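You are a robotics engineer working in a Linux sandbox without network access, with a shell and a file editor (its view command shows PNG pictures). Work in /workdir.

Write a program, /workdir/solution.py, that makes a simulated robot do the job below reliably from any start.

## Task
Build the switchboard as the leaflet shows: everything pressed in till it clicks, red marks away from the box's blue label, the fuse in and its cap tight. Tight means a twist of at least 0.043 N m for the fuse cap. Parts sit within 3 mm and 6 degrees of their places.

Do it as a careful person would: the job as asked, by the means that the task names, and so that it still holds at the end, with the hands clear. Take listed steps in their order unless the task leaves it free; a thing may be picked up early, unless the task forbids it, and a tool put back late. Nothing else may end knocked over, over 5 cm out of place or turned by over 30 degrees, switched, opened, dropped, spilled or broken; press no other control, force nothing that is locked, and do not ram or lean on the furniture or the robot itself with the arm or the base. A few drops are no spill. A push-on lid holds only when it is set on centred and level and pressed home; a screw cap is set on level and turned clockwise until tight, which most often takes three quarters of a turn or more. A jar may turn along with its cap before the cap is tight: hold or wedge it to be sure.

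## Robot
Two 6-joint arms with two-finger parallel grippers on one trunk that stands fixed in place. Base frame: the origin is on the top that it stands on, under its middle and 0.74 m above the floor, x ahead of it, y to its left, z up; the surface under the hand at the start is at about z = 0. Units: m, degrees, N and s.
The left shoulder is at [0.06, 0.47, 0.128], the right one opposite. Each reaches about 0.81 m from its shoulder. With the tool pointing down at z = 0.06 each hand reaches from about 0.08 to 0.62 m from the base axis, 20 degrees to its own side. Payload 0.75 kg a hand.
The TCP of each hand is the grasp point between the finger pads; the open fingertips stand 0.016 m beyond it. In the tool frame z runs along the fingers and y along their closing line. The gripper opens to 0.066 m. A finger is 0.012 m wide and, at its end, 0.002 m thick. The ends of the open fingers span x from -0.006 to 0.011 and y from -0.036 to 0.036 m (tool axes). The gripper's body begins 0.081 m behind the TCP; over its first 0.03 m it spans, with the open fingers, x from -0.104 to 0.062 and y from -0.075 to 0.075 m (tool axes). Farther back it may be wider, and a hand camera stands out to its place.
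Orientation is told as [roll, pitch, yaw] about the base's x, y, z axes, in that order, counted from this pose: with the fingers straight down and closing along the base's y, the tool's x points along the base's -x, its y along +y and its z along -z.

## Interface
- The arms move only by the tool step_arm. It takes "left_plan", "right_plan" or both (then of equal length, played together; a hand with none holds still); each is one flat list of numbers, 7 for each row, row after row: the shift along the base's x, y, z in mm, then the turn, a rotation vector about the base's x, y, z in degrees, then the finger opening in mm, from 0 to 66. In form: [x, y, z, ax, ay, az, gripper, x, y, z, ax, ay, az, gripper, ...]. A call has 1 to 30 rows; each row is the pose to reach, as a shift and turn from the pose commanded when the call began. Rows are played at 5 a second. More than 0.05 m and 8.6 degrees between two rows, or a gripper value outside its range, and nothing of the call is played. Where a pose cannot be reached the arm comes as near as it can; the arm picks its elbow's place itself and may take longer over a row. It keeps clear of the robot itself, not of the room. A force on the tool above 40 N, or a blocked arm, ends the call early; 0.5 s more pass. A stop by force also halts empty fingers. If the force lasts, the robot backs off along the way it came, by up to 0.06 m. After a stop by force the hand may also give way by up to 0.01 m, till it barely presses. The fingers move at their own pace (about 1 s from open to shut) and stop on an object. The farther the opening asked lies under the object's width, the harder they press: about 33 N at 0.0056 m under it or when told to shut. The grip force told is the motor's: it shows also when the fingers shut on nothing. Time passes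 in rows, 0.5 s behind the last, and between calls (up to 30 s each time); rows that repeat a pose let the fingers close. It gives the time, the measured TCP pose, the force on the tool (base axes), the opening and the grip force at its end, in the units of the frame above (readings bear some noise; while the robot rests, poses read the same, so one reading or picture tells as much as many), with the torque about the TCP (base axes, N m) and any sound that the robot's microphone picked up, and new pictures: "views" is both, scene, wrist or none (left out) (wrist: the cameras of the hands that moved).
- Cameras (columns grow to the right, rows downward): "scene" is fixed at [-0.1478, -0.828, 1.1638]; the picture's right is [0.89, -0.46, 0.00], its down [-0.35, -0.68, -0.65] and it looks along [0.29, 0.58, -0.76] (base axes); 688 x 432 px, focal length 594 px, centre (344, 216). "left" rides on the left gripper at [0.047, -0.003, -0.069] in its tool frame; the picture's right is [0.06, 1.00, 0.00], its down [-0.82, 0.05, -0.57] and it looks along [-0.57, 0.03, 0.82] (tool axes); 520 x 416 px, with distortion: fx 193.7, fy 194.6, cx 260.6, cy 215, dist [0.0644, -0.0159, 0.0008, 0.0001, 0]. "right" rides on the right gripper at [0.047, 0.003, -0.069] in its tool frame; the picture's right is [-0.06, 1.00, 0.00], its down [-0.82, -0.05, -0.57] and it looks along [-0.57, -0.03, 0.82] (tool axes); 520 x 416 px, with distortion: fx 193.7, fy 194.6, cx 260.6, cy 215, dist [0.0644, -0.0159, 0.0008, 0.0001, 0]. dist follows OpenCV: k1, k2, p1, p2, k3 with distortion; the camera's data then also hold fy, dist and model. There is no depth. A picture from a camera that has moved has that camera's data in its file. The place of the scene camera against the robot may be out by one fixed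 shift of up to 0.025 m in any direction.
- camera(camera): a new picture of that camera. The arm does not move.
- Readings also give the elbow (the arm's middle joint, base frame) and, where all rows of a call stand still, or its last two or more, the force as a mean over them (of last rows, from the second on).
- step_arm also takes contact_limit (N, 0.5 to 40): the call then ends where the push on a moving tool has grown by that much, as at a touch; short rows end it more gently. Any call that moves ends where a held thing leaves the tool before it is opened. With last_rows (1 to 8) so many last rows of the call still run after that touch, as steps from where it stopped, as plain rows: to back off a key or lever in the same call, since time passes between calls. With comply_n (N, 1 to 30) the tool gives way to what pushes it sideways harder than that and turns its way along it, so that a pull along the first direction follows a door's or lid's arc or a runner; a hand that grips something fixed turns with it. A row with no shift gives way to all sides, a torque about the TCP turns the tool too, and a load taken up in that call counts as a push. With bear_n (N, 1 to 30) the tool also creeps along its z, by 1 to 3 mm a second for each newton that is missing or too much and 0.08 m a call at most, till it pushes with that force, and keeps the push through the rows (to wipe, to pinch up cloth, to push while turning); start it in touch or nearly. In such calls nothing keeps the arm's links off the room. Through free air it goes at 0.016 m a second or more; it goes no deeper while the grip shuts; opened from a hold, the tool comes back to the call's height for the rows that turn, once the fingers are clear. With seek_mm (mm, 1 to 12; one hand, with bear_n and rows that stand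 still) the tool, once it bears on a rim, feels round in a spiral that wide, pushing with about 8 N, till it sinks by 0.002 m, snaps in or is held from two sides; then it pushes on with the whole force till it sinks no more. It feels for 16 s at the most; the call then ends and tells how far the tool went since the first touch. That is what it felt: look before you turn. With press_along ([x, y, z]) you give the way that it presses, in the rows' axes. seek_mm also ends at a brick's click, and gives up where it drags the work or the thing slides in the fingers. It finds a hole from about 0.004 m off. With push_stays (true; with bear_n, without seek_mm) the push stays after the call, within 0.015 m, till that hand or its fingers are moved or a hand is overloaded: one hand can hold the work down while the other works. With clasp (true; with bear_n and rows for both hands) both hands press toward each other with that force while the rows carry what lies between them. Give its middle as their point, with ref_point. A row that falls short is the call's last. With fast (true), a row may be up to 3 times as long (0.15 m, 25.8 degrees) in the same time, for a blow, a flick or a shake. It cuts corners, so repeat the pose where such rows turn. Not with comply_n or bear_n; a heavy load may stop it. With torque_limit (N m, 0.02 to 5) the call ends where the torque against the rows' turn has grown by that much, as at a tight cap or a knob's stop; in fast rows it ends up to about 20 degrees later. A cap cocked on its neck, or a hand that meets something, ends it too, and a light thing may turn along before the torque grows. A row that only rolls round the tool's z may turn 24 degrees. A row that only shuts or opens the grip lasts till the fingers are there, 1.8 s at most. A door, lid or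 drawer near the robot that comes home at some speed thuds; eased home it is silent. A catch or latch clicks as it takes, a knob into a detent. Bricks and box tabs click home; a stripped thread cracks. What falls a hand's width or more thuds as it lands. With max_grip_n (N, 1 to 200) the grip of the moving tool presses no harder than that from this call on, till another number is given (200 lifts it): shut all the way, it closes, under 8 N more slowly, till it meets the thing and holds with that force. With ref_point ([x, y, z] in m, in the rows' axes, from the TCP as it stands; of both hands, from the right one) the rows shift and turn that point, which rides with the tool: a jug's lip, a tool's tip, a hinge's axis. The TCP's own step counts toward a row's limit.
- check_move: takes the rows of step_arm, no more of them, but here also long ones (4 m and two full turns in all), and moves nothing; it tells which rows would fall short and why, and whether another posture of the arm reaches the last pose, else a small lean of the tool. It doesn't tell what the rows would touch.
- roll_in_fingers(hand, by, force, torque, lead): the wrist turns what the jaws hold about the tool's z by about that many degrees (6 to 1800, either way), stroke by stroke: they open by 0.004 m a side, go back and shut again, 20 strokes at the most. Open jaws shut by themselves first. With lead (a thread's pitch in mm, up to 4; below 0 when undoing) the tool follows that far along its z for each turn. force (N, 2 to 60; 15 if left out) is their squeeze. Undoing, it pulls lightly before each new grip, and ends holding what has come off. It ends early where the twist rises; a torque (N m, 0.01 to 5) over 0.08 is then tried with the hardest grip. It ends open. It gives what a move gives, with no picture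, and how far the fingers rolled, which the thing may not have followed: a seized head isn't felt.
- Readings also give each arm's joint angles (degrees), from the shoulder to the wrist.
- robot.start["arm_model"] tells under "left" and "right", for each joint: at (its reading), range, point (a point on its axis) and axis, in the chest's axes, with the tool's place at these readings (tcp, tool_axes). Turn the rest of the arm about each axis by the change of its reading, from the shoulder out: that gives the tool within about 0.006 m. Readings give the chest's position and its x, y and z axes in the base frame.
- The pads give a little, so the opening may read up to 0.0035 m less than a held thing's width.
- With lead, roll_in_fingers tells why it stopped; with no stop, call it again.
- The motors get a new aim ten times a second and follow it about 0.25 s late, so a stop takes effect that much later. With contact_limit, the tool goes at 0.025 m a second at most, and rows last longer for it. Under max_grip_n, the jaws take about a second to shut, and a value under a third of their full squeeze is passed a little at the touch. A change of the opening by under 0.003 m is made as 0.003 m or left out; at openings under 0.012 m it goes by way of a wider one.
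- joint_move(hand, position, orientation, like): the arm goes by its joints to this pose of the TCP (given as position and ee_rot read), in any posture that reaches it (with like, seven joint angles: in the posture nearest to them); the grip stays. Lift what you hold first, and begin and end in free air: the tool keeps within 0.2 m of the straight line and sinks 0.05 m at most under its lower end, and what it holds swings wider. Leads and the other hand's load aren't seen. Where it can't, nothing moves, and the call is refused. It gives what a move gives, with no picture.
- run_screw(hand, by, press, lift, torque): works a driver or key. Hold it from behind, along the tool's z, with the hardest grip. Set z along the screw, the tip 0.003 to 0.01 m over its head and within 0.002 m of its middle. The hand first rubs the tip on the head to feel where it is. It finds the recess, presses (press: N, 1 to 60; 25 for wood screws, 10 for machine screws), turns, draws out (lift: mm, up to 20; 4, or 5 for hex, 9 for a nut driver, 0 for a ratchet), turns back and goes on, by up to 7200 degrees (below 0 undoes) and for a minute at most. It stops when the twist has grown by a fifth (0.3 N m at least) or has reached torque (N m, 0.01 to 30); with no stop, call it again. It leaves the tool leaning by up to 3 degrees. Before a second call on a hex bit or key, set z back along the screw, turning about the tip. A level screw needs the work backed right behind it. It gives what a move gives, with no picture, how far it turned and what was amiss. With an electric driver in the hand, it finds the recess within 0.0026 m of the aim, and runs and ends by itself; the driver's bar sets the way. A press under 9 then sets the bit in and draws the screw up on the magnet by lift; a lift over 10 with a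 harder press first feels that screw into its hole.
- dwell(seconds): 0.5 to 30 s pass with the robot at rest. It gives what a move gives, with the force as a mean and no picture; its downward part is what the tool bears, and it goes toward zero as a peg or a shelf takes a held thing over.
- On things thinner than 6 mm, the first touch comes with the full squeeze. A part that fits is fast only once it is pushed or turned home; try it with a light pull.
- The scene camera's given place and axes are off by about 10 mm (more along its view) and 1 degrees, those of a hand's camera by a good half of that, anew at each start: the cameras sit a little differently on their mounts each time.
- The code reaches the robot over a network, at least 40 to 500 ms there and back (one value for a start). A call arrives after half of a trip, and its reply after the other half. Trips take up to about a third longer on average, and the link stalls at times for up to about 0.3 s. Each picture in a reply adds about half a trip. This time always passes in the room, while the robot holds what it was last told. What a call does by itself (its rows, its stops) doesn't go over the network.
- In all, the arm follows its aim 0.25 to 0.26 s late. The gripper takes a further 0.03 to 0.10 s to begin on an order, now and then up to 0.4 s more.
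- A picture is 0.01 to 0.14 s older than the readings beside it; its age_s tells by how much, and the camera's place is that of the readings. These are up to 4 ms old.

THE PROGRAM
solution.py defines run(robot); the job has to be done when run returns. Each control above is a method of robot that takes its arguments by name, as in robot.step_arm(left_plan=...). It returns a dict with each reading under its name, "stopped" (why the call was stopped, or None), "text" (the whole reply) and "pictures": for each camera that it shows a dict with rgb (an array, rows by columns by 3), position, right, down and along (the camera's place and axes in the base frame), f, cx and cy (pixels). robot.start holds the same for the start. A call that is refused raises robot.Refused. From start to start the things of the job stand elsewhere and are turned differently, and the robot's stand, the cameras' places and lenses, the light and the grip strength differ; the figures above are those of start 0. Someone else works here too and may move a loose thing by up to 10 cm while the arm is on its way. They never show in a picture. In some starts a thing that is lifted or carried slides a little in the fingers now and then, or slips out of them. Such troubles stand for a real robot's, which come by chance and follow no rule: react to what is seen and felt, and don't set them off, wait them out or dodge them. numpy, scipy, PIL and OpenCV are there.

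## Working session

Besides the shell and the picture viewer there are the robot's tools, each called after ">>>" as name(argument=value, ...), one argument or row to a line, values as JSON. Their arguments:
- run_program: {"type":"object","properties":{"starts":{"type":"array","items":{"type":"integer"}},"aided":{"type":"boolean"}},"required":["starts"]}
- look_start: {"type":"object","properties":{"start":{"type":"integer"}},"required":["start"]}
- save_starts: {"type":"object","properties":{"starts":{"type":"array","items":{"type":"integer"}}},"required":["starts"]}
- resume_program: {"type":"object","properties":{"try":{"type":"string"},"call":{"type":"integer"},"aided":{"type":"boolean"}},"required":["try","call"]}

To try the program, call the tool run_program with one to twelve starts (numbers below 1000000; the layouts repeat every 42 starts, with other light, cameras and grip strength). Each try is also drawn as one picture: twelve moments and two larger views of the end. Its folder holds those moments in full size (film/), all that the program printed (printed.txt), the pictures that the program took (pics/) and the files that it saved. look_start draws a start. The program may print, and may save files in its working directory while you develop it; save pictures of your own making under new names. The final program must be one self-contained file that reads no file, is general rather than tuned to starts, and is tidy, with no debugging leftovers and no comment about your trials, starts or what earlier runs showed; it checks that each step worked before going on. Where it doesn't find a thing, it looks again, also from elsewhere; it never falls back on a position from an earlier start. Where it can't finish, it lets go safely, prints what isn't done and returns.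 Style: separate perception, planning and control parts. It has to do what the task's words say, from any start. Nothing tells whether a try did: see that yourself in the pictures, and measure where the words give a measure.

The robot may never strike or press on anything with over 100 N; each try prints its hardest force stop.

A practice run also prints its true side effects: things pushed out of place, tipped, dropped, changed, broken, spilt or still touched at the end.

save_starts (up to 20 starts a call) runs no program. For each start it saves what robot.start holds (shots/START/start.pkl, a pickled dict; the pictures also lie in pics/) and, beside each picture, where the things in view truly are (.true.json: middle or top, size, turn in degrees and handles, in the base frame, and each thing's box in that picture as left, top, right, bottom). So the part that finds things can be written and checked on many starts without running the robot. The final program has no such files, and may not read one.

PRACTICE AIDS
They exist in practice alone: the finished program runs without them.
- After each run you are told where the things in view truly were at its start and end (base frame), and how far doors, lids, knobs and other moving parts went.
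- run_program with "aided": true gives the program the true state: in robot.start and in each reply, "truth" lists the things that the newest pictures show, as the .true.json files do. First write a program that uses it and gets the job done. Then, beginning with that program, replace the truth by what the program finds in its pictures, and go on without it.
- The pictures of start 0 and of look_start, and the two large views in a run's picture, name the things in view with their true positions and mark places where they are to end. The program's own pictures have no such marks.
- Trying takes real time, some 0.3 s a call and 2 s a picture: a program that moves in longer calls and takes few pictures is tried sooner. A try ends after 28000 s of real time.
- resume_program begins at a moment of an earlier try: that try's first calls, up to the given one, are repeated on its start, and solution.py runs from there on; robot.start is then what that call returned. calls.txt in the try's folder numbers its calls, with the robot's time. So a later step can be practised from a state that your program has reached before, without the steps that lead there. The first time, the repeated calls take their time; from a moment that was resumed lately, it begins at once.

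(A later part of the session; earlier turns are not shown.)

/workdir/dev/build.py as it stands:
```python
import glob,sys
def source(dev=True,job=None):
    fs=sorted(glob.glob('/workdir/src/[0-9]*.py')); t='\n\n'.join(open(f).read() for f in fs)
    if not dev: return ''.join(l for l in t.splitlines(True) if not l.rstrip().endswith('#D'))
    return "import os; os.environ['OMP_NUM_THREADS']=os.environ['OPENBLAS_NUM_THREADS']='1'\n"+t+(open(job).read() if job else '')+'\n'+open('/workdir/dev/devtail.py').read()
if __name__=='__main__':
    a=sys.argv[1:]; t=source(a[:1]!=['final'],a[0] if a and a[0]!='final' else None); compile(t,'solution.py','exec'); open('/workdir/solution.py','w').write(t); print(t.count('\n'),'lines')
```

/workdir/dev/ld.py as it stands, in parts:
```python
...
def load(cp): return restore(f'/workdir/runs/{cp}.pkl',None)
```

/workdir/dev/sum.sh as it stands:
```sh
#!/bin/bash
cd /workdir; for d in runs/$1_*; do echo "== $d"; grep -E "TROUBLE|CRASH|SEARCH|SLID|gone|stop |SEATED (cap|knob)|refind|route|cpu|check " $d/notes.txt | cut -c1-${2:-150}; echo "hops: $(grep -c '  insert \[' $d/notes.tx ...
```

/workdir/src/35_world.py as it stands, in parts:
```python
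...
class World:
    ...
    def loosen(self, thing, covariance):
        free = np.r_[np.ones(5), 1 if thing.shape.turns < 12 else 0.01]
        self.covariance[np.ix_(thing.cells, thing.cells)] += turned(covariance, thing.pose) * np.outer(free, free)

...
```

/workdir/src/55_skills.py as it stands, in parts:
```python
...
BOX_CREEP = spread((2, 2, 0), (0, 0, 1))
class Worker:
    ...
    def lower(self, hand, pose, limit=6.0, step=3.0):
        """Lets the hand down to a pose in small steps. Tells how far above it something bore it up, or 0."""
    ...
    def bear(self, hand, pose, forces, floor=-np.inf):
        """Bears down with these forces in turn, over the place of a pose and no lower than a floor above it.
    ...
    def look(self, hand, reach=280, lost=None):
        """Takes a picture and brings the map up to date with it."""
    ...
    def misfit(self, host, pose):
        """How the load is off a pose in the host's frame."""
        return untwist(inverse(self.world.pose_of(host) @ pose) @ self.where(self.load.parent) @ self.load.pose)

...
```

```bash
cd /workdir && dev/e <<'E'
sub(S,'''            if self.lower(hand, pose) > 1:
                self.bear(hand, pose, forces[:2], 1)
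            elif not forces:
                return 0
''','''            borne = self.lower(hand, pose) > 1
            if borne:
                self.bear(hand, pose, forces[:2], 1)
''')
sub(S,'''                self.world.loosen(self.world.box, BOX_CREEP)
                self.look(hand)
                miss = self.misfit(host, goal)
''','''                self.world.loosen(self.world.box, BOX_CREEP)
                if borne or self.load.kind != 'fuse':  # A fuse that went in freely is too well hidden to be measured.
                    self.look(hand)
                miss = self.misfit(host, goal)
''')
E
python dev/build.py && cat src/40_planning.py
```

```text
2648 lines
# ======================================================================================================
# Planning
# ======================================================================================================

HOVER, JAW_ROOM = 40.0, 14.0
LEAFLET_SLOPE = 1.42


class Grips:
    """Ways to pinch a part: the tool's poses in the part's frame, the widths, and what speaks against each.

    A pinch is its middle, the closing line, the width, how far the tips reach past the middle, and its cost.
    Sheltered ones lie under an overhang, and can't be reached from the part's top.
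    """

    def __init__(self, pinches, sheltered=()):
        poses, widths, costs = [], [], []
        for number, (middle, closing, width, depth, cost) in enumerate([*pinches, *sheltered]):
            first = X if abs(closing[2]) > 0.9 else -Z
            for across in (closing, -closing):
                along = turn(np.arange(48)[:, None] * 7.5 * DEG * across) @ first
                if number >= len(pinches):
                    along = along[along[:, 2] > -0.1]
                rotation = np.stack([np.cross(across, along), np.broadcast_to(across, along.shape), along], -1)
                poses += list(rigid(rotation, middle + depth * along) @ shift(-TIP))
                widths += [width] * len(along)
                costs += [cost] * len(along)
        self.poses, self.widths, self.costs = np.array(poses), np.array(widths), np.array(costs)


def module_grips(kind):
    half, top = SHAPES[kind].high[0], min(SHAPES[kind].high[2], 34)
    pinches = [((0, 0, 26.5), Y, 45, 6, 0), ((0, 0, 26.5), X, 2 * half, 3.5, 1)]
    pinches += [((0, y, 26.5), X, 2 * half, 3.5, 5) for y in both(17)]
    if kind in WIDE:
        pinches += [((x, 0, 26.5), Y, 45, 5, 5) for x in both(17)]
    else:
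        pinches += [((0, y, top / 2), Z, top, 5, 4 + abs(y) / 5) for y in (0, -14, 14)]
    return Grips(pinches, [((0, 0, 11), Y, 38.2, 6, 2)] + [((0, y, 9), X, 2 * half - 3.4, 3.5, 8) for y in both(11)])


def round_pinches(height, width, depth, cost=0):
    return [((0, 0, height), turn(angle * DEG * Z) @ X, width, depth, cost) for angle in range(0, 180, 15)]


GRIPS = {kind: module_grips(kind) for kind in NARROW + WIDE}
GRIPS.update({
    'frame': Grips([((x, 0, height), Y, 58.6, depth, abs(x) / 20 + cost) for x in (0, -25, 25, -50, 50)
                    for height, depth, cost in ((5, 2.8, 0), (6, 1.5, 1))]
                   + [((x, y, 6), Y, 6.4, 1.5, 10) for x in (0, -40, 40) for y in both(26.1)]),
    'knob': Grips(round_pinches(9, 24.8, 4.5) + round_pinches(8, 24.8, 1, 4)[::2]),
    'fuse cap': Grips(round_pinches(11, 18.3, 5) + round_pinches(9, 18.3, 1.5, 4)[::2]),
    'fuse': Grips(round_pinches(26, 6, 2) + [((0, 0, z), Y, 6, -2, 4) for z in (6, 26)])})
TURNING_GRIPS = Grips([((0, 0, 12), Y, 18.3, 5.5, 0)]).poses[np.r_[0:5, 44:48]]
TURNING_STEP = 8 * DEG

# Parts are pressed with the shut fingertips, a frame with a fingertip on each long rim.
TIP_POKES, RIM_POKES = Grips(round_pinches(0, 0, 0)), Grips([((0, 0, 0), Y, 51, 0, 0)])


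def hand_outline():
    """Points on a hand, with how they spread as the jaws open, the room they want and the least they need."""
    points, spreads = [], []
    for back in (0, 5, 11, 19, 30, 44, 60, 78):
        for x in np.linspace(TIP_REAR[0] + EDGE_REAR[0] * back, TIP_FRONT[0] + EDGE_FRONT[0] * back, 2 + back // 25):
            for y in (0, JAW_ROOM / 2 + 2 + EDGE_FRONT[1] * back):
                points += [(x, side * y, TIP[2] - back) for side in both(1)]
                spreads += both(0.5)
    body = lattice(np.linspace(-104, 62, 9), np.linspace(-75, 75, 9), (-81, -115))
    rim = (np.abs(body[:, 0] + 21) > 82) | (np.abs(body[:, 1]) > 74)
    body = body[rim | ((body[:, 2] > -90) & (np.arange(len(body)) % 4 == 0))]
    points = np.concatenate([points, body, lattice([64], (-22, 0, 22), [-57]), rod(45, (-150, -190, -230), sides=8)])
    spreads = np.pad(spreads, (0, len(points) - len(spreads)))
    back = np.minimum(TIP[2] - points[:, 2], 96)
    return points, spreads, 3.5 + 0.25 * back, 0.7 + 0.04 * back


OUTLINE, OUTLINE_SPREAD, ROOM_WANTED, ROOM_NEEDED = hand_outline()


def hand_points(poses, widths):
    """The outlines of hands at these poses, their jaws about things of these widths."""
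    return apply(poses, OUTLINE) + (np.reshape(widths, (-1, 1)) * OUTLINE_SPREAD)[..., None] * poses[:, None, :3, 1]


def off_the_table(poses, widths, most=9):
    """Hand poses, raised as far as they need to be to keep clear of the table."""
    lack = (ROOM_NEEDED + 0.3 - hand_points(poses, widths)[..., 2]).max(1, initial=0)
    return shift(np.minimum(lack, most)[:, None] * Z) @ poses


class Relief:
    """How high the unknown things on the table may be, from the lines of sight that end on the bare table."""

    CELL, CORNER, SIZE = 8.0, np.array([-240.0, -840, 0]), (145, 211, 46)
    LEVELS = np.array([0, 8, 16, 28, 40, 56, 72, 96, 120, 152, 184, 224, 264, 304])

    def __init__(self):
        self.places = lattice(*[np.arange(count) for count in self.SIZE[:2]]) * self.CELL + self.CORNER[:2]
        self.heights = np.full(len(self.places), 330.0)
        self.bare = np.zeros(len(self.places), bool)
        self.distances, self.sides = np.full(self.SIZE, 100.0), (-500, 500)

    def carve(self, view, camera):
        table = cv2.erode((view.labels == TABLE).astype(np.uint8), np.ones((4, 4), np.uint8)).astype(np.int8)
        near = norm(self.places - camera[:2, 3]) < 2.2 * camera[2, 3]
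        for level in self.LEVELS[self.LEVELS < camera[2, 3] - 20]:
            cells = np.flatnonzero(near & (self.heights > level))
            points = np.c_[self.places[cells], np.full(len(cells), level)]
            steep = norm(points[:, :2] - camera[:2, 3]) < 3 * (camera[2, 3] - level)
            free = cells[steep & (view.label_at(apply(inverse(camera), points), table) == 1)]
            self.heights[free], self.bare[free] = level, self.bare[free] | (level == 0)

    def update(self, world):
        """Leaves out what is known by its shape, and what lies beside the table, and works out the distances."""
        flat, grid = np.pad(self.places, ((0, 0), (0, 1))), self.SIZE[:2]
        for thing in world.standing():
            pose = world.pose_of(thing)
            gaps = thing.shape.distance(apply(inverse(pose), flat + apply(pose, thing.shape.middle)[2] * Z))
            self.heights[gaps < 20], self.bare[gaps < 8] = 0, True
        for middle, radius in FEET:
            self.heights[norm(self.places - middle) < radius + 25] = 0
        heights = ndimage.grey_opening(self.heights.reshape(grid), (2, 2))
        bare, ahead = ndimage.binary_opening(self.bare.reshape(grid)), self.places[:, 0].reshape(grid)
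        covered = ~bare & (ndimage.uniform_filter1d(1.0 * bare, 15, axis=0, origin=-7) < 0.2) & (ahead > 400)
        foot = ndimage.median_filter(np.where(covered, ahead, np.inf).min(0), 5)
        heights = np.where(ahead >= foot, np.minimum(LEAFLET_SLOPE * (ahead - foot + self.CELL), 330), heights)
        sides = np.flatnonzero(bare.sum(0) > 25)
        self.sides = sides[[0, -1]] * self.CELL + self.CORNER[1]
        heights[:, :sides[0] + 3] = heights[:, sides[-1] - 2:] = heights[ahead < FEET[1][0][0]] = 0
        solid = np.arange(self.SIZE[2]) * self.CELL < heights[..., None]
        self.distances = ndimage.distance_transform_edt(~solid) * self.CELL

    def distance(self, points):
        cells = np.clip(np.rint((points - self.CORNER) / self.CELL).astype(int), 0, np.array(self.SIZE) - 1)
        return self.distances[cells[..., 0], cells[..., 1], cells[..., 2]]


class Carry:
    """One carry of a part: with which hand and grip, and to where."""

    def __init__(self, hand, grip, width, target, final, cost):
        self.hand, self.grip, self.width, self.target, self.final, self.cost = hand, grip, width, target, final, cost


class Planner:
    """Chooses grips, places to set things down, viewpoints, and the ways between."""

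    def __init__(self, world):
        self.world, self.relief = world, Relief()

    def gaps(self, points, without=(), horizon=30):
        """How far points are from the things and the robot's own posts, up to a horizon."""
        flat = points.reshape(-1, 3)
        gaps = np.minimum(self.relief.distance(flat), horizon)
        x, y, z = np.array(flat.T, np.float32)
        for middle, radius in POSTS:
            near = np.flatnonzero((x < middle[0] + radius + horizon) & (np.abs(y - middle[1]) < radius + horizon))
            gaps[near] = np.minimum(gaps[near], norm(flat[near, :2] - middle) - radius)
        low = np.flatnonzero(z < 80 + horizon)
        x, y, z = x[low], y[low], z[low]
        for shape, pose in FOOTINGS:
            near = low[(x < pose[0, 3] + shape.high[0] + horizon) & (np.abs(y - pose[1, 3]) < shape.high[1] + horizon)]
            gaps[near] = np.minimum(gaps[near], shape.gap(flat[near] - pose[:3, 3]))
        for thing in self.world.standing():
            if thing not in without:
                pose = self.world.pose_of(thing)
                corners = apply(pose, thing.shape.corners)
                least, most = (corners.min(0) - horizon).tolist(), (corners.max(0) + horizon).tolist()
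                near = low[(x > least[0]) & (x < most[0]) & (y > least[1]) & (y < most[1]) & (z < most[2])]
                local = apply(inverse(pose), flat[near])
                distance = thing.shape.distance(local)
                if thing.parent is not None:
                    distance[distance < 4] = np.maximum(distance[distance < 4], thing.shape.gap(local[distance < 4]).clip(max=4))
                gaps[near] = np.minimum(gaps[near], distance)
        return gaps.reshape(points.shape[:-1])

    def crowding(self, poses, widths, without=()):
        """For hand poses, how much room is lacking: 0 with all that is wanted, 1 with just what is needed."""
        points = hand_points(poses, widths)
        crowding = ((ROOM_WANTED - points[..., 2]) / (ROOM_WANTED - ROOM_NEEDED)).max(1, initial=0)
        fit = crowding <= 1
        lack = (ROOM_WANTED - self.gaps(points[fit], without)) / (ROOM_WANTED - ROOM_NEEDED)
        crowding[fit] = np.maximum(crowding[fit], lack.max(1, initial=0))
        return crowding

    def room_cost(self, poses, widths, without=()):
        crowding = self.crowding(poses, widths, without)
        return np.where(crowding > 1, np.inf, 5 * crowding ** 2)

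    def posture_cost(self, hand, poses):
        """Grows toward the end of the arm's reach, the joints' stops and the straight wrist."""
        joints = self.world.joints_for(hand, poses) / DEG
        spare = np.minimum(joints - JOINT_RANGE[:, 0] / DEG, JOINT_RANGE[:, 1] / DEG - joints).min(-1)
        lack = np.stack([(18 - spare) / 13, (50 - joints[..., 2]) / 26, (35 - joints[..., 4]) / 22]).clip(0)
        return np.where(lack.max(0) > 1, np.inf, 3 * (lack ** 2).sum(0))

    def in_the_open(self, place):
        """Whether a place is on our side of the table, and clear of everything tall."""
        return self.relief.sides[0] < place[1] < SHOULDER['left'][1] + 30 and self.relief.distance(place + 70 * Z) > 24

    def staging_places(self, thing):
        """Free spots on the table, spread over each arm's side and the ground that both can reach."""
        spots = lattice(np.arange(120, 521, 20), np.arange(-500, 501, 20), [12])
        room = np.min([self.gaps(spots, [thing], 90), *((spots[:, 1:2] - self.relief.sides) * (1, -1) - 40).T], 0)
        reach = np.array([norm(spots[:, :2] - SHOULDER[hand][:2]) for hand in HANDS])
        chosen = []
        for wish, count in ((-np.maximum(reach.max(0) - 560, 0), 8), (-np.abs(reach[0] - 380) / 4, 6),
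                            (-np.abs(reach[1] - 380) / 4, 6)):
            worth = np.where(room > 25, room + 0.6 * wish, -np.inf)
            for _ in range(count):
                for spot in chosen:
                    worth[norm(spots - spot) < 50] = -np.inf
                if np.isfinite(worth.max()):
                    chosen.append(spots[worth.argmax()])
        return chosen

    def staging_poses(self, thing):
        """Groups of poses to set a part down in: upright, or as it rests now, or on the way between."""
        rests = thing.shape.rests
        up = -thing.pose[2, :3] if thing.parent in HANDS else self.world.pose_of(thing)[2, :3]
        if thing.kind == 'knob':
            level = thing.pose[1, :3] if thing.parent in HANDS else np.cross(Z, up)
            rests = [rests[0], rests[1] @ planar(0, 0, round(-3 - heading(level) / (30 * DEG)) * 30 * DEG), rests[2]]
        now = np.argmax([rest[2, :3] @ up for rest in rests])
        useful = {0, now, *((1, 2) if now == 5 or thing.parent in HANDS else (1,) if now == 2 and len(rests) == 3 else ())}
        useful &= set(range(len(rests)))
        if thing.kind == 'fuse':
            useful = [1]
        yaws = np.arange(0, 360, 30) * DEG
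        return [planar(x, y, yaws) @ rests[k] for x, y, _ in self.staging_places(thing) for k in useful]

    def next_carry(self, thing, goals, goal_costs, allowed, width=None, host=None):
        """The first of the cheapest series of carries that brings a part to one of the goals, or None.

        Without goals it is to stand upright anywhere. A held part, of this width, keeps its grip for now.
        """
        grips, held = GRIPS[thing.kind], thing.parent in HANDS
        tools, widths, grip_costs = grips.poses, grips.widths, grips.costs
        if held:
            tools, widths = np.concatenate([tools, [inverse(thing.pose)]]), np.r_[widths, width]
            grip_costs = np.r_[grip_costs, np.inf]
        groups = [np.eye(4)[None] if held else self.world.pose_of(thing)[None], np.reshape(goals, (-1, 4, 4))]
        groups += self.staging_poses(thing)
        places, group = np.concatenate(groups), np.repeat(np.arange(len(groups)), [len(g) for g in groups])
        lean = np.arccos(np.clip(-places[:, 2, :3] @ tools[:, :3, 2].T, -1, 1))
        level = np.abs(places[:, 2, :3] @ tools[:, :3, 1].T) < np.where(np.isfinite(grip_costs) & (group > 0)[:, None], 0.15, 0.6)
        place, tool = np.nonzero((lean < 56 * DEG) & level & (group >= held)[:, None])
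        poses = places[place] @ tools[tool]
        cost = np.full((len(places), 2, len(tools)), np.inf, np.float32)
        for side, hand in enumerate(HANDS):
            within = norm(poses[:, :3, 3] - HAND_LENGTH * poses[:, :3, 2] - SHOULDER[hand]) < 625
            cost[place[within], side, tool[within]] = (
                self.posture_cost(hand, shift(HOVER * Z) @ poses[within])
                + (lean[place, tool] / DEG / np.where(group[place] == 1, 13, 45))[within] ** 2)
        ends = np.full(len(places), np.inf)
        ends[group == 1] = goal_costs
        if not len(goals):
            ends[(group > 1) & (places[:, 2, 2] > 0.99)] = 0
        checked, asked = set(), set()
        while True:
            steps, total = self._cheapest_carries(cost, ends, grip_costs, HANDS.index(thing.parent) if held else None)
            if not steps:
                return None
            unchecked = {group[index] for index, _, _ in steps} - checked
            for number in unchecked:
                members = np.flatnonzero(group == number)
                index, tool = np.nonzero(np.isfinite(cost[members]).any(1))
                poses, as_held = places[members[index]] @ tools[tool], np.isinf(grip_costs[tool])
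                poses[as_held] = off_the_table(poses[as_held], widths[tool][as_held])
                cost[members[index], :, tool] += self.room_cost(poses, widths[tool], [thing, host])[:, None]
                if number > 1:
                    points = apply(places[members], thing.shape.points[::6])
                    room = self.gaps(points, [thing]).min(1)
                    cost[members] += np.where(room < 8, np.inf, (np.maximum(30 - room, 0) / 12) ** 2)[:, None, None]
            checked |= unchecked
            if unchecked:
                continue
            for index, side, tool in set(steps) - asked:
                asked.add((index, side, tool))
                if not allowed(HANDS[side], places[index] @ tools[tool], widths[tool]):
                    cost[index, side, tool] = np.inf
            if all(np.isfinite(cost[step]) for step in steps):
                index, side, tool = steps[0 if held else 1]
                note('  plan', thing.kind, total, [(HANDS[s][0], int(group[i]), int(lean[i, t] / DEG), round(float(cost[i, s, t]), 1)) for i, s, t in steps], len(checked), len(asked))  #D
                return Carry(HANDS[side], tools[tool], widths[tool], places[index], group[index] == 1, total)

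    @staticmethod
    def _cheapest_carries(cost, ends, grip_costs, holder):
        """The takings and settings down, as (place, hand, grip), of the best way from place 0 or from a hand."""
        stages, to_go = [], ends
        for _ in range(4):
            arrive = cost + to_go[:, None, None].astype(np.float32)
            onward = arrive.min(0)
            stages.append((to_go, arrive.argmin(0), onward + grip_costs + 6))
            better = np.minimum(ends, (cost + stages[-1][2].astype(np.float32)).min((1, 2)))
            if np.allclose(better, to_go):
                break
            to_go = better
        _, target, onward = stages[-1]
        if holder is None:
            steps, place, total = [], 0, (cost[0] + onward).min()
        else:
            place = target[holder, -1]
            steps, total = [(place, holder, cost.shape[2] - 1)], cost[place, holder, -1] + stages[-1][0][place]
            stages.pop()
        if not np.isfinite(total):
            return [], total
        for _, target, onward in stages[::-1]:
            if np.isinf(ends[place]):
                side, tool = np.unravel_index((cost[place] + onward).argmin(), onward.shape)
                steps += [(place, side, tool), (target[side, tool], side, tool)]
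                place = target[side, tool]
        return steps, total

    def laying_pose(self, thing, width):
        """Where the hand, pointing down, can let its load down on the table just as it hangs."""
        height = max(-apply(rigid(DOWN) @ thing.pose, thing.shape.corners)[:, 2].min(), TIP[2] + 2)
        yaws = np.arange(0, 360, 30) * DEG
        poses = np.concatenate([planar(x, y, yaws, height) for x, y, _ in self.staging_places(thing)]) @ rigid(DOWN)
        return poses[(self.posture_cost(thing.parent, shift(HOVER * Z) @ poses) + 9 * self.crowding(poses, width)).argmin()]

    def poke(self, thing, spot, hands):
        """The hand, pose and opening with which the fingertips bear best on a spot of a part in the box."""
        pokes = RIM_POKES if thing.kind == 'frame' else TIP_POKES
        poses, opening = self.world.pose_of(thing) @ shift(spot) @ pokes.poses[pokes.poses[:, 2, 2] < -0.7], pokes.widths[0]
        contents = [other for other in self.world.things if other.parent is self.world.box]
        cost = (angle_between(poses[:, :3, 2], -Z) / (12 * DEG)) ** 2 + self.room_cost(poses, opening - JAW_ROOM, contents)
        costs = np.array([cost + self.posture_cost(hand, shift(HOVER * Z) @ poses) + 2 * (hand != hands[0]) for hand in hands])
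        side, best = np.unravel_index(costs.argmin(), costs.shape)
        if np.isinf(costs.min()):
            raise Trouble(f'the {thing.kind} is out of reach for pressing')
        return hands[side], poses[best], opening

    def stroke(self, seat, grips, hands, without):
        """The hand, and its poses in a seat's frame, for a long and upright clockwise turn about the seat's axis."""
        spins, options = planar(0, 0, -np.arange(0, 2 * np.pi - 1e-6, TURNING_STEP)), []
        for hand, grip in itertools.product(hands, grips):
            poses = seat @ spins @ grip
            free = self.posture_cost(hand, shift(HOVER * Z) @ poses) + self.room_cost(poses, 18, without) < 7
            counts = [np.r_[np.roll(free, -first), False].argmin() for first in range(len(free))]
            if max(counts) > 1:
                cost = (angle_between(grip[:3, 2], -Z) / (10 * DEG)) ** 2 + 40 / (max(counts) - 1)
                options.append((cost, hand, np.roll(spins, -np.argmax(counts), 0)[:max(counts)] @ grip))
        if not options:
            raise Trouble('there is no room to turn the cap')
        return min(options, key=lambda option: option[0])[1:]

    def viewpoints(self, point, facing=Z, distances=(150, 200, 260), tried=(), hands=HANDS, without=()):
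        """Hands and poses from which a point is seen squarely to a face and unlike before, the best first."""
        azimuth, height, distance, aside = lattice(np.arange(0, 360, 15) * DEG, np.array([30, 42, 55, 70, 85]) * DEG,
                                                   distances, np.array([0, 15, 28]) * DEG).T
        toward = np.c_[np.cos(azimuth) * np.cos(height), np.sin(azimuth) * np.cos(height), np.sin(height)]
        right = np.c_[-np.sin(azimuth), np.cos(azimuth), 0 * azimuth]
        along = (turn(-aside[:, None] * right) @ -toward[..., None])[..., 0]
        cameras = rigid(np.stack([right, np.cross(along, right), along], -1), point + distance[:, None] * toward)
        cost = aside - 3 * np.log(np.maximum(toward @ facing - 0.15, 1e-4) * (150 / distance) ** 2)
        for before in tried:
            cost += 6 * np.maximum(1 - norm(cameras[:, :3, 3] - before) / 90, 0)
        scene = [(thing.shape, shift(-point) @ self.world.pose_of(thing)) for thing in self.world.standing() if thing not in without]
        cost += 8 * np.isfinite(render(scene, toward)[0])
        options = []
        for hand in hands:
            poses = cameras @ inverse(self.world.mounts[hand])
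            total = cost + self.posture_cost(hand, poses)
            best = np.argsort(total)[:300]
            total = total[best] + 2 * self.room_cost(shift(-15 * Z) @ poses[best], OPEN - JAW_ROOM)
            options += [(worth, hand, pose) for worth, pose in zip(total, poses[best]) if worth < 18]
        options.sort(key=lambda option: option[0])
        while options:
            _, hand, pose = options[0]
            yield hand, pose
            options = [option for option in options if option[1] != hand or norm(option[2][:3, 3] - pose[:3, 3]) > 45]

    def routes(self, hand, joints, goal, width, load=None):
        """Paths of joint angles to a pose, straight or over a higher or nearer way, the clearest first."""
        world, options = self.world, []
        start, end = world.hand_pose(hand, joints), world.joints_for(hand, goal)
        for height, reach in ((0, 700), (100, 595), (150, 590), (220, 570), (220, 440), (300, 540), (300, 420)):
            corners = [joints, end]
            if height:
                corners[1:1] = [within_range(world.joints_for(hand, raised(hand, pose, height, reach))) for pose in (start, goal)]
            path = np.concatenate([joint_steps(a, b) for a, b in zip(corners, corners[1:])])
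            poses = np.array([world.hand_pose(hand, angles) for angles in path])
            crowding = self.crowding(poses, width)
            low = apply(poses, TIP[None])
            if load is not None:
                low = apply(poses @ load.pose, load.shape.points[::10])
            gaps = np.minimum(self.gaps(low), low[..., 2]).min(1)
            crowding = np.maximum(crowding, (28 - gaps) / 22)
            options.append((len(path) / 30 + (crowding ** 2).sum() + 50 * np.maximum(crowding - 0.9, 0).sum(), path))
        note('  route', [round(float(o[0]), 1) for o in options]) if min(o[0] for o in options) > 5 else 0  #D
        options.sort(key=lambda option: option[0])
        return [path for cost, path in options if cost < 2 * options[0][0] + 25]


POSTS = [(FEET[0][0], 40)] + [(SHOULDER[hand][:2], 70) for hand in HANDS]


def raised(hand, pose, height, reach):
    """A pose lifted to a height, and drawn in till the wrist is within a reach of the shoulder."""
    pose = shift(max(height - pose[2, 3], 0) * Z) @ pose
    wrist = pose[:3, 3] - HAND_LENGTH * pose[:3, 2] - SHOULDER[hand]
    allowed = np.sqrt(max(reach ** 2 - wrist[2] ** 2, 200 ** 2))
    return shift(min(allowed / norm(wrist[:2]) - 1, 0) * wrist * (1, 1, 0)) @ pose


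def within_range(joints):
    return np.clip(joints, JOINT_RANGE[:, 0] + 5 * DEG, JOINT_RANGE[:, 1] - 5 * DEG)


def near_the_body(poses):
    return min((norm(poses[..., :2, 3] - middle) - radius).min() for middle, radius in POSTS) < 170


def joint_steps(first, last):
    count = int((np.abs(last - first) / (np.array([3, 3, 4, 7, 5, 7]) * DEG)).max()) + 1
    return first + (last - first) * np.arange(1, count + 1)[:, None] / count


def radial_pose(hand, azimuth, reach, height, lean=0):
    """The hand pointing down, its camera toward the shoulder. The azimuth counts toward the other arm."""
    return (shift(SHOULDER[hand] * (1, 1, 0)) @ planar(0, 0, -SIDE[hand] * azimuth * DEG)
            @ rigid(turn(-lean * DEG * Y) @ DOWN, (reach, 0, height)))


def survey_poses(hand, aside=0):
    outer = hand == 'right'
    for reach, height, lean, azimuths in ((200, 270, -20, (-25, 35, 95)[not outer:]), (300, 270, 0, (85, 50, 15, -20)[:3 + outer]),
                                          (410, 250, 0, (-25, 5, 40, 75)[not outer:]), (470, 240, 20, (62, 40, 17, -5)[:3 + outer])):
        for azimuth in azimuths:
            yield radial_pose(hand, azimuth + aside, reach, height, lean)
```

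>>> run_program(
  starts=[236,238,239,277],
)

```text
start 236: the program ran to its end; ended at 1854 s after 1081 calls; force stops 0; side effects: none; picture: runs/040_start236/film.png
truly, at the start (base frame, m): switchboard box middle [0.348, -0.002, 0.02], turned -91.0 degrees; cartridge fuse middle [0.367, -0.254, 0.021], turned -70.0 degrees; switch module middle [0.293, 0.309, 0.011], turned 29.0 degrees; socket module middle [0.317, -0.435, 0.016], turned -44.0 degrees; switch module middle [0.16, 0.017, 0.011], turned -22.0 degrees; socket module middle [0.107, -0.287, 0.016], turned 37.0 degrees; fuse holder module middle [0.36, -0.169, 0.011], turned 1.0 degrees; pilot light module middle [0.53, 0.276, 0.01], turned 129.0 degrees; switch module middle [0.428, 0.339, 0.011], turned -66.0 degrees; bell push module middle [0.161, 0.303, 0.01], turned 85.0 degrees; fan regulator module middle [0.218, -0.089, 0.021], turned -28.0 degrees; regulator knob middle [0.28, -0.261, 0.008], turned 82.0 degrees; fuse cap middle [0.234, -0.165, 0.009], turned 34.0 degrees; cover frame middle [0.505, -0.015, 0.004], turned -90.0 degrees; cover frame middle [0.484, -0.219, 0.004], turned 54.0 degrees; fuse block middle [0.367, -0.254, 0.008], turned -70.0 degrees
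truly, at the end (base frame, m): switchboard box middle [0.346, -0.003, 0.02], turned -93.0 degrees; switch module middle [0.388, 0.051, 0.035], turned -93.0 degrees; socket module middle [0.387, 0.017, 0.034], turned -93.0 degrees; switch module middle [0.385, -0.017, 0.035], turned -93.0 degrees; socket module middle [0.383, -0.05, 0.034], turned -93.0 degrees; fuse holder module middle [0.311, 0.055, 0.036], turned -93.0 degrees; pilot light module middle [0.309, 0.033, 0.034], turned -93.0 degrees; switch module middle [0.308, 0.01, 0.036], turned -93.0 degrees; bell push module middle [0.307, -0.012, 0.035], turned -94.0 degrees; fan regulator module middle [0.305, -0.046, 0.039], turned -93.0 degrees; regulator knob middle [0.305, -0.046, 0.058], turned -93.0 degrees; fuse cap middle [0.311, 0.055, 0.058], turned -71.0 degrees; cover frame middle [0.308, -0.001, 0.044], turned -93.0 degrees; cover frame middle [0.385, -0.006, 0.044], turned 87.0 degrees; wide lamp collar middle [0.26, 0.52, 0.006], turned -90.0 degrees; long lamp stem middle [0.26, 0.6, 0.04], turned -90.0 degrees

start 238: the program ran to its end; ended at 1755 s after 1086 calls; force stops 0; side effects: none; picture: runs/040_start238/film.png
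truly, at the start (base frame, m): switchboard box middle [0.397, -0.009, 0.02], turned -91.0 degrees; cartridge fuse middle [0.262, -0.261, 0.021], turned -125.0 degrees; switch module middle [0.129, 0.222, 0.011], turned -139.0 degrees; socket module middle [0.349, -0.173, 0.016], turned -171.0 degrees; switch module middle [0.465, 0.162, 0.011], turned -112.0 degrees; socket module middle [0.456, -0.372, 0.016], turned 174.0 degrees; fuse holder module middle [0.346, 0.177, 0.011], turned 36.0 degrees; pilot light module middle [0.269, -0.019, 0.01], turned -109.0 degrees; switch module middle [0.179, 0.038, 0.011], turned 17.0 degrees; bell push module middle [0.227, 0.149, 0.01], turned 113.0 degrees; fan regulator module middle [0.144, -0.136, 0.021], turned 78.0 degrees; regulator knob middle [0.397, -0.438, 0.008], turned 161.0 degrees; fuse cap middle [0.488, -0.171, 0.009], turned -74.0 degrees; cover frame middle [0.389, 0.33, 0.004], turned 171.0 degrees; cover frame middle [0.599, -0.253, 0.004], turned -13.0 degrees; fuse block middle [0.262, -0.261, 0.008], turned -125.0 degrees
truly, at the end (base frame, m): switchboard box middle [0.398, -0.01, 0.02], turned -91.0 degrees; switch module middle [0.359, 0.002, 0.036], turned -91.0 degrees; socket module middle [0.437, -0.056, 0.034], turned -91.0 degrees; switch module middle [0.438, 0.046, 0.035], turned -91.0 degrees; socket module middle [0.438, 0.012, 0.034], turned -91.0 degrees; fuse holder module middle [0.36, 0.047, 0.036], turned 89.0 degrees; pilot light module middle [0.359, 0.025, 0.034], turned -91.0 degrees; switch module middle [0.438, -0.022, 0.036], turned -91.0 degrees; bell push module middle [0.359, -0.02, 0.035], turned -91.0 degrees; fan regulator module middle [0.359, -0.054, 0.039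], turned -91.0 degrees; regulator knob middle [0.359, -0.054, 0.058], turned -93.0 degrees; fuse cap middle [0.36, 0.047, 0.058], turned -60.0 degrees; cover frame middle [0.359, -0.009, 0.044], turned -91.0 degrees; cover frame middle [0.437, -0.011, 0.044], turned 89.0 degrees; wide lamp collar middle [0.26, 0.52, 0.006], turned -90.0 degrees; long lamp stem middle [0.26, 0.6, 0.04], turned -90.0 degrees

start 239: the program ran to its end; ended at 1787 s after 1076 calls; force stops 0; side effects: none; picture: runs/040_start239/film.png
truly, at the start (base frame, m): switchboard box middle [0.337, -0.069, 0.02], turned -7.0 degrees; cartridge fuse middle [0.236, -0.275, 0.021], turned -119.0 degrees; switch module middle [0.082, 0.087, 0.011], turned 70.0 degrees; socket module middle [0.059, -0.28, 0.016], turned 34.0 degrees; switch module middle [0.317, 0.21, 0.011], turned -163.0 degrees; socket module middle [0.456, -0.409, 0.016], turned 159.0 degrees; fuse holder module middle [0.149, -0.142, 0.011], turned 174.0 degrees; pilot light module middle [0.168, 0.231, 0.01], turned -154.0 degrees; switch module middle [0.194, 0.062, 0.011], turned -78.0 degrees; bell push module middle [0.281, 0.123, 0.01], turned -91.0 degrees; fan regulator module middle [0.221, -0.378, 0.021], turned 123.0 degrees; regulator knob middle [0.205, -0.447, 0.008], turned 100.0 degrees; fuse cap middle [0.483, -0.339, 0.009], turned -25.0 degrees; cover frame middle [0.437, 0.185, 0.004], turned 81.0 degrees; cover frame middle [0.358, -0.285, 0.004], turned -39.0 degrees; lamp oil bowl middle [0.33, 0.465, 0.012], turned -90.0 degrees
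truly, at the end (base frame, m): switchboard box middle [0.337, -0.069, 0.02], turned -7.0 degrees; switch module middle [0.353, -0.031, 0.036], turned -7.0 degrees; socket module middle [0.387, -0.035, 0.034], turned -7.0 degrees; switch module middle [0.322, -0.106, 0.035], turned -7.0 degrees; socket module middle [0.32, -0.027, 0.034], turned -7.0 degrees; fuse holder module middle [0.277, -0.101, 0.036], turned -7.0 degrees; pilot light module middle [0.299, -0.104, 0.035], turned -7.0 degrees; switch module middle [0.286, -0.023, 0.035], turned -7.0 degrees; bell push module middle [0.344, -0.109, 0.035], turned -7.0 degrees; fan regulator module middle [0.377, -0.113, 0.039], turned -7.0 degrees; regulator knob middle [0.377, -0.113, 0.058], turned -7.0 degrees; fuse cap middle [0.277, -0.101, 0.058], turned -68.0 degrees; cover frame middle [0.333, -0.107, 0.044], turned 173.0 degrees; cover frame middle [0.342, -0.03, 0.044], turned 173.0 degrees; long lamp stem middle [0.21, 0.55, 0.04], turned -90.0 degrees; lamp oil bowl middle [0.33, 0.465, 0.012], turned -90.0 degrees

start 277: the program ran to its end; ended at 2166 s after 1239 calls; force stops 0; side effects: none; picture: runs/040_start277/film.png
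truly, at the start (base frame, m): switchboard box middle [0.393, 0.108, 0.02], turned -178.0 degrees; switch module middle [0.567, 0.271, 0.011], turned -25.0 degrees; socket module middle [0.317, -0.425, 0.016], turned 121.0 degrees; switch module middle [0.282, 0.322, 0.011], turned -54.0 degrees; socket module middle [0.239, -0.191, 0.016], turned -98.0 degrees; fuse holder module middle [0.125, 0.27, 0.011], turned 76.0 degrees; pilot light module middle [0.155, -0.023, 0.01], turned 19.0 degrees; switch module middle [0.255, 0.42, 0.011], turned 52.0 degrees; bell push module middle [0.211, 0.13, 0.01], turned -13.0 degrees; regulator knob middle [0.305, -0.06, 0.008], turned -133.0 degrees; fuse cap middle [0.336, -0.13, 0.009], turned 9.0 degrees; cover frame middle [0.438, 0.311, 0.004], turned -48.0 degrees; cover frame middle [0.476, -0.101, 0.004], turned 105.0 degrees; fuse block middle [0.43, -0.265, 0.008], turned -54.0 degrees; switchboard leaflet middle [0.669, 0.005, 0.133], turned -90.0 degrees
truly, at the end (base frame, m): switchboard box middle [0.394, 0.107, 0.02], turned -179.0 degrees; switch module middle [0.383, 0.068, 0.036], turned -179.0 degrees; socket module middle [0.35, 0.068, 0.034], turned -179.0 degrees; switch module middle [0.405, 0.147, 0.035], turned -179.0 degrees; socket module middle [0.417, 0.069, 0.034], turned -179.0 degrees; fuse holder module middle [0.45, 0.148, 0.036], turned -179.0 degrees; pilot light module middle [0.427, 0.147, 0.034], turned 1.0 degrees; switch module middle [0.451, 0.069, 0.036], turned -179.0 degrees; bell push module middle [0.382, 0.146, 0.035], turned -179.0 degrees; fan regulator module middle [0.348, 0.146, 0.039], turned -179.0 degrees; regulator knob middle [0.348, 0.146, 0.058], turned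 -178.0 degrees; fuse cap middle [0.45, 0.148, 0.058], turned -151.0 degrees; cover frame middle [0.395, 0.068, 0.044], turned -179.0 degrees; cover frame middle [0.393, 0.146, 0.044], turned 1.0 degrees; wide lamp collar middle [0.26, 0.52, 0.006], turned -90.0 degrees; long lamp stem middle [0.26, 0.6, 0.04], turned -90.0 degrees
```

```bash
cd /workdir; dev/sum.sh 040 150 | grep -v "route\|check " | head -90; grep -h "mark " runs/040_*/notes.txt | tail -32
```

```text
== runs/040_start236
[522 p123]    SLID switch False 0.37 0.93 [ 2.36 -0.   -1.46 -0.76 -0.79 -0.11]
[769 p176]    SLID knob False 0.76 0.99 [-0.28 -2.54 -2.74 -2.72 -0.26 -0.47]
[772 p177]    SLID knob False 0.68 0.88 [ 0.3   2.39  2.45  4.2  -0.92 -1.07]
[787 p180]   SEATED knob knob True [-0.2  -0.02 -0.56 -0.02 -0.18  0.16]
[1079 p216]   SEATED cap 800 [-0.08  0.1  -0.44 -0.15 -0.19 -0.  ]
[1081 p216] cpu 101.87
hops: 19 fails: 13
== runs/040_start238
[105 p36]    SLID switch False 0.87 0.99 [-1.02  0.12  0.03  0.09  1.83  0.27]
[435 p106]    SLID pilot light False 0.70 0.88 [-9.02 -1.88 -3.47  0.46 13.57 -0.35]
[693 p160]    SLID regulator False 0.01 0.81 [ 1.59 -0.26 -5.61 -0.65 -3.02 -0.52]
[831 p187]    SLID knob False 0.88 1.00 [-0.07 -0.   -0.17  1.13  1.29 -0.47]
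[847 p190]   SEATED knob knob True [-0.05  0.01 -0.36  0.11  0.32 -0.27]
[1084 p219]   SEATED cap 728 [ 0.05  0.01 -1.01  0.05  0.08  0.  ]
[1086 p219] cpu 107.40
hops: 15 fails: 5
== runs/040_start239
[113 p41]   gone bell push [285.59 108.25   8.98]
[419 p101]    SLID fuse holder False 0.89 0.98 [-0.69  0.01  0.08 -0.06  1.62 -0.05]
[645 p145]    SLID bell push False 0.83 0.96 [ 0.11 -0.01  0.77  0.02 -1.91  0.06]
[825 p182]    SLID knob False 0.77 0.97 [-0.04 -2.81 -3.19 -2.21 -0.15 -0.24]
[838 p185]    SLID knob False 0.77 0.97 [ 0.01 -2.88 -2.8  -3.66 -0.3   0.1 ]
[850 p188]    SLID knob False 0.74 0.93 [-0.24 -1.23 -1.13 -1.75  0.67 -0.27]
[856 p189]   SEATED knob knob True [ 0.05 -0.03 -0.93 -0.03  0.02 -0.04]
[1073 p215]   SEATED cap 728 [-0.14  0.14 -0.56 -0.06 -0.2  -0.  ]
[1076 p215] cpu 100.46
hops: 16 fails: 3
== runs/040_start277
[88 p33] TROUBLE the switch is not where or what it seemed
[108 p35] TROUBLE the switch is not clearly seen
[348 p83]   gone socket [ 316.32 -424.73    0.01]
[348 p83] TROUBLE the socket is not where or what it seemed
[349 p83]   SEARCH socket [ 316.32 -424.73    0.  ] [[451.0, -59.0, 10.0], [393.0, 490.0, 10.0], [595.0, 214.0, 12.0], [553.0, 278.0, 22.0], [320.0, -
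[557 p128] stop left left hand out of reach, approached as far as the arm can: row 1 (row 1: the arm would meet the robot's body; short by 0.009 m and
[557 p128] TROUBLE the hand could not get down to the switch
[781 p170]   SEARCH frame [ 316.32 -424.73    0.  ] [[450.0, -57.0, 10.0], [393.0, 490.0, 10.0], [595.0, 214.0, 12.0], [553.0, 278.0, 22.0], [320.0, -
[878 p190] TROUBLE the grip on the frame is wrong
[939 p204]   SEATED knob knob True [-0.22 -0.14 -0.9   0.27 -0.39  0.15]
[1237 p243]   SEATED cap 728 [ 0.04  0.2  -0.98 -0.15  0.07  0.  ]
[1239 p243] cpu 117.38
hops: 14 fails: 7
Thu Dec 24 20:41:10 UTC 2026
[838 p185]    mark -0.10 0.01
[841 p186]    mark 0.25 0.26
[843 p187]    mark -0.14 -0.16
[850 p188]    mark 0.18 -0.08
[856 p189]    mark -0.13 -0.16
[85 p32]    mark -1.28 -3.87
[85 p32]    mark 4.04 4.16
[85 p32]    mark 0.30 0.12
[85 p32]    mark -2.53 -2.48
[85 p32]    mark -0.67 -0.42
[85 p32]    mark -2.48 -3.36
[214 p55]    mark -1.35 -1.01
[216 p56]    mark -0.91 -0.53
[222 p57]    mark -2.33 -2.04
[232 p59]    mark -0.60 -0.45
[241 p60]    mark -0.03 0.19
[243 p61]    mark 0.34 0.52
[247 p62]    mark -0.28 -0.38
[393 p94]    mark 2.51 2.10
[487 p114]    mark 0.75 0.63
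[489 p115]    mark 0.83 0.96
[493 p116]    mark 1.23 1.34
[751 p165]    mark 2.49 1.64
[797 p174]    mark 3.45 2.30
[800 p175]    mark 1.07 1.06
[913 p198]    mark -0.38 0.03
[915 p199]    mark 0.44 0.56
[919 p200]    mark -2.86 0.05
[921 p201]    mark -1.13 -0.43
[923 p202]    mark -0.55 -0.16
[933 p203]    mark -0.34 0.11
[939 p204]    mark -0.21 0.62
```

```bash
cd /workdir && for s in 236 238 239; do echo == $s; awk '/CHECKPOINT 3 /{f=1} f{print} /SEATED knob/{exit}' runs/040_start$s/notes.txt | grep -v "route\|check " | cut -c1-150 | head -48; done
```

```text
== 236
[748 p170] CHECKPOINT 3 call 748
[748 p170]   plan knob 6.00 [('r', 0, 0, 0.0), ('r', 1, 0, 0.0)] 2 2
[750 p171]    mark -1.57 -1.62
[750 p171]   take knob 16 True [ 0.03 -0.07 -0.01 -0.02  0.03 -0.3 ]
[752 p172]    mark -1.60 -1.40
[752 p172]   take knob 0 True [ 0.03 -0.07 -0.02  0.03  0.05 -0.55]
[755 p172]   grip [ 0.37 -0.17  0.15] opening 23.90 24.80
[757 p173]    mark -1.06 -1.04
[757 p173]   held [-0.35 -0.15  0.65 -0.19  2.07  1.02]
[757 p173]   plan knob 0.03 [('r', 1, 2, 0.0)] 1 1
[760 p174]    mark 0.42 0.23
[762 p175]    mark 0.10 0.08
[762 p175]   align [ 0.22  2.37 -1.17  0.52 -0.25  0.09] [-0.29 -0.56 -0.31  0.53 -0.04  0.  ] True
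[768 p175]   insert [0. 0. 0.] [-0.38 -0.14  0.88  0.07  0.04  0.08]
[769 p176]    SLID knob False 0.76 0.99 [-0.28 -2.54 -2.74 -2.72 -0.26 -0.47]
[769 p176]    mark 0.85 0.37
[769 p176]   inserted [-0.74 -2.49 -1.95 -2.76 -0.32  0.35]
[772 p177]    SLID knob False 0.68 0.88 [ 0.3   2.39  2.45  4.2  -0.92 -1.07]
[772 p177]    mark 0.52 -0.58
[772 p177]   align [ 0.15  1.99  3.31  4.27 -0.83 -0.48] [-0.15  2.51  2.53  4.18 -0.94 -0.55] True
[774 p178]    mark 0.37 0.03
[774 p178]   align [-0.11  0.54  0.67 -0.29  0.04  0.07] [-0.06  0.12  0.24 -0.08  0.09 -0.  ] True
[780 p178]   insert [0.   1.56 0.  ] [-0.63 -0.06  0.95 -0.22  0.17  0.11]
[781 p179]    mark -0.36 -0.42
[781 p179]   inserted [-0.87 -0.12  0.85 -0.25  0.25 -0.14]
[782 p179]    bear 10 [-1.7 -1.5 11.1] [-0.38  0.8  -0.39]
[783 p179]     heard heard: snap
[783 p179]    bear 15 [ 0.3  2.1 16.7] [-0.28  0.4  -1.17]
[787 p180]    mark 0.68 0.65
[787 p180]   SEATED knob knob True [-0.2  -0.02 -0.56 -0.02 -0.18  0.16]
== 238
[816 p182] CHECKPOINT 3 call 816
[816 p182]   plan knob 6.00 [('r', 0, 0, 0.0), ('r', 1, 0, 0.0)] 2 2
[821 p183]    mark 0.50 0.01
[821 p183]   take knob 16 True [ 0.05  0.33 -0.03  0.05  0.11  0.01]
[823 p184]    mark 1.20 0.97
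[823 p184]   take knob 0 True [ 0.06  0.35 -0.12  0.09  0.24  0.33]
[825 p184]   grip [0.4  0.22 0.41] opening 23.40 24.80
[827 p185]    mark 1.52 0.89
[827 p185]   held [-0.18 -0.04  0.56 -0.29  2.18 -0.87]
[827 p185]   plan knob 0.03 [('r', 1, 2, 0.0)] 1 1
[829 p186]    mark 0.45 0.54
[831 p187]    SLID knob False 0.88 1.00 [-0.07 -0.   -0.17  1.13  1.29 -0.47]
[831 p187]    mark 1.20 0.69
[831 p187]   align [-0.11  1.93  1.06  1.14  1.57  0.59] [-0.15 -0.09 -0.19  1.21  1.3   0.56] True
[833 p188]    mark -0.03 0.11
[833 p188]   align [ 0.16  1.42  2.78  0.19  0.01 -0.04] [-0.23  0.2   0.07  0.08 -0.17  0.04] True
[839 p188]    borne 0.82 [-0.1  1.5  9.1]
[840 p188]   insert [0. 0. 0.] [-0.62  0.09  0.82  0.14 -0.13 -0.01]
[841 p189]    mark -0.17 -0.06
[841 p189]   inserted [-0.48  0.07  0.87  0.23 -0.22 -0.06]
[842 p189]    bear 10 [ 0.4  2.2 14.4] [-0.11  0.56  0.47]
[843 p189]     heard heard: snap
[843 p189]    bear 15 [ 0.3 -0.1 16. ] [ 0.01 -0.05 -0.11]
[847 p190]    mark -0.37 -1.15
[847 p190]   SEATED knob knob True [-0.05  0.01 -0.36  0.11  0.32 -0.27]
== 239
[801 p176] CHECKPOINT 3 call 801
[802 p176]   plan knob 6.35 [('r', 0, 0, 0.3), ('r', 1, 0, 0.0)] 2 2
[806 p177]    mark 0.63 0.65
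[806 p177]   take knob 16 True [ 0.   -0.27  0.06 -0.01  0.04  0.26]
[808 p178]    mark -0.80 -0.90
[808 p178]   take knob 0 True [-0.   -0.25  0.04  0.01  0.07 -0.01]
[811 p178]   grip [ 0.62  0.11 -0.08] opening 23.80 24.80
[813 p179]    mark 0.39 -0.02
[813 p179]   held [-0.13 -0.08  0.29 -0.06  2.28  0.02]
[813 p179]   plan knob 0.04 [('r', 1, 2, 0.0)] 1 1
[816 p180]    mark -0.18 -0.32
[818 p181]    mark 0.02 -0.08
[818 p181]   align [-0.36  0.08  1.21  0.55 -0.02 -0.08] [-0.11  0.08 -0.18  0.45 -0.03  0.  ] True
[824 p181]   insert [0. 0. 0.] [ 0.32 -0.33  0.98 -0.14  0.04 -0.03]
[825 p182]    SLID knob False 0.77 0.97 [-0.04 -2.81 -3.19 -2.21 -0.15 -0.24]
[825 p182]    mark 0.13 -0.12
[825 p182]   inserted [ 0.33 -3.01 -2.27 -2.57 -0.12 -0.06]
[828 p183]    mark 0.30 0.20
[828 p183]   align [0.33 1.93 0.74 3.07 0.46 0.12] [-0.28  1.84  2.62  3.16  0.44  0.07] True
[830 p184]    mark -0.28 -0.27
[830 p184]   align [ 0.29  0.32  1.17  0.17  0.02 -0.15] [-0.02  0.18  0.26  0.09  0.01 -0.06] True
[837 p184]   insert [0.   1.56 0.  ] [ 0.17  0.07  0.48 -0.12  0.07  0.02]
[838 p185]    SLID knob False 0.77 0.97 [ 0.01 -2.88 -2.8  -3.66 -0.3   0.1 ]
[838 p185]    mark -0.10 0.01
[838 p185]   inserted [ 0.04 -3.08 -2.25 -3.75 -0.24 -0.06]
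[841 p186]    mark 0.25 0.26
[841 p186]   align [0.21 1.09 1.59 3.42 0.33 0.17] [0.1  2.76 2.94 3.8  0.27 0.18] True
[843 p187]    mark -0.14 -0.16
[843 p187]   align [-1.03 -0.11  0.45 -0.06 -0.07 -0.07] [ 0.17  0.24  0.26  0.09 -0.   -0.01] True
[849 p187]   insert [-0.   -1.56 -0.  ] [-0.05 -1.07  1.09  0.14  0.04  0.11]
[850 p188]    SLID knob False 0.74 0.93 [-0.24 -1.23 -1.13 -1.75  0.67 -0.27]
[850 p188]    mark 0.18 -0.08
[850 p188]   inserted [-0.35 -2.08 -0.16 -1.57  0.48 -0.01]
[851 p188]    bear 10 [-0.6 -0.5 15. ] [-0.13 -1.29 -1.84]
[852 p188]     heard heard: snap
[852 p188]    bear 15 [-2.7 -2.9 16.5] [-0.33 -1.4  -2.35]
[856 p189]    mark -0.13 -0.16
[856 p189]   SEATED knob knob True [ 0.05 -0.03 -0.93 -0.03  0.02 -0.04]
```

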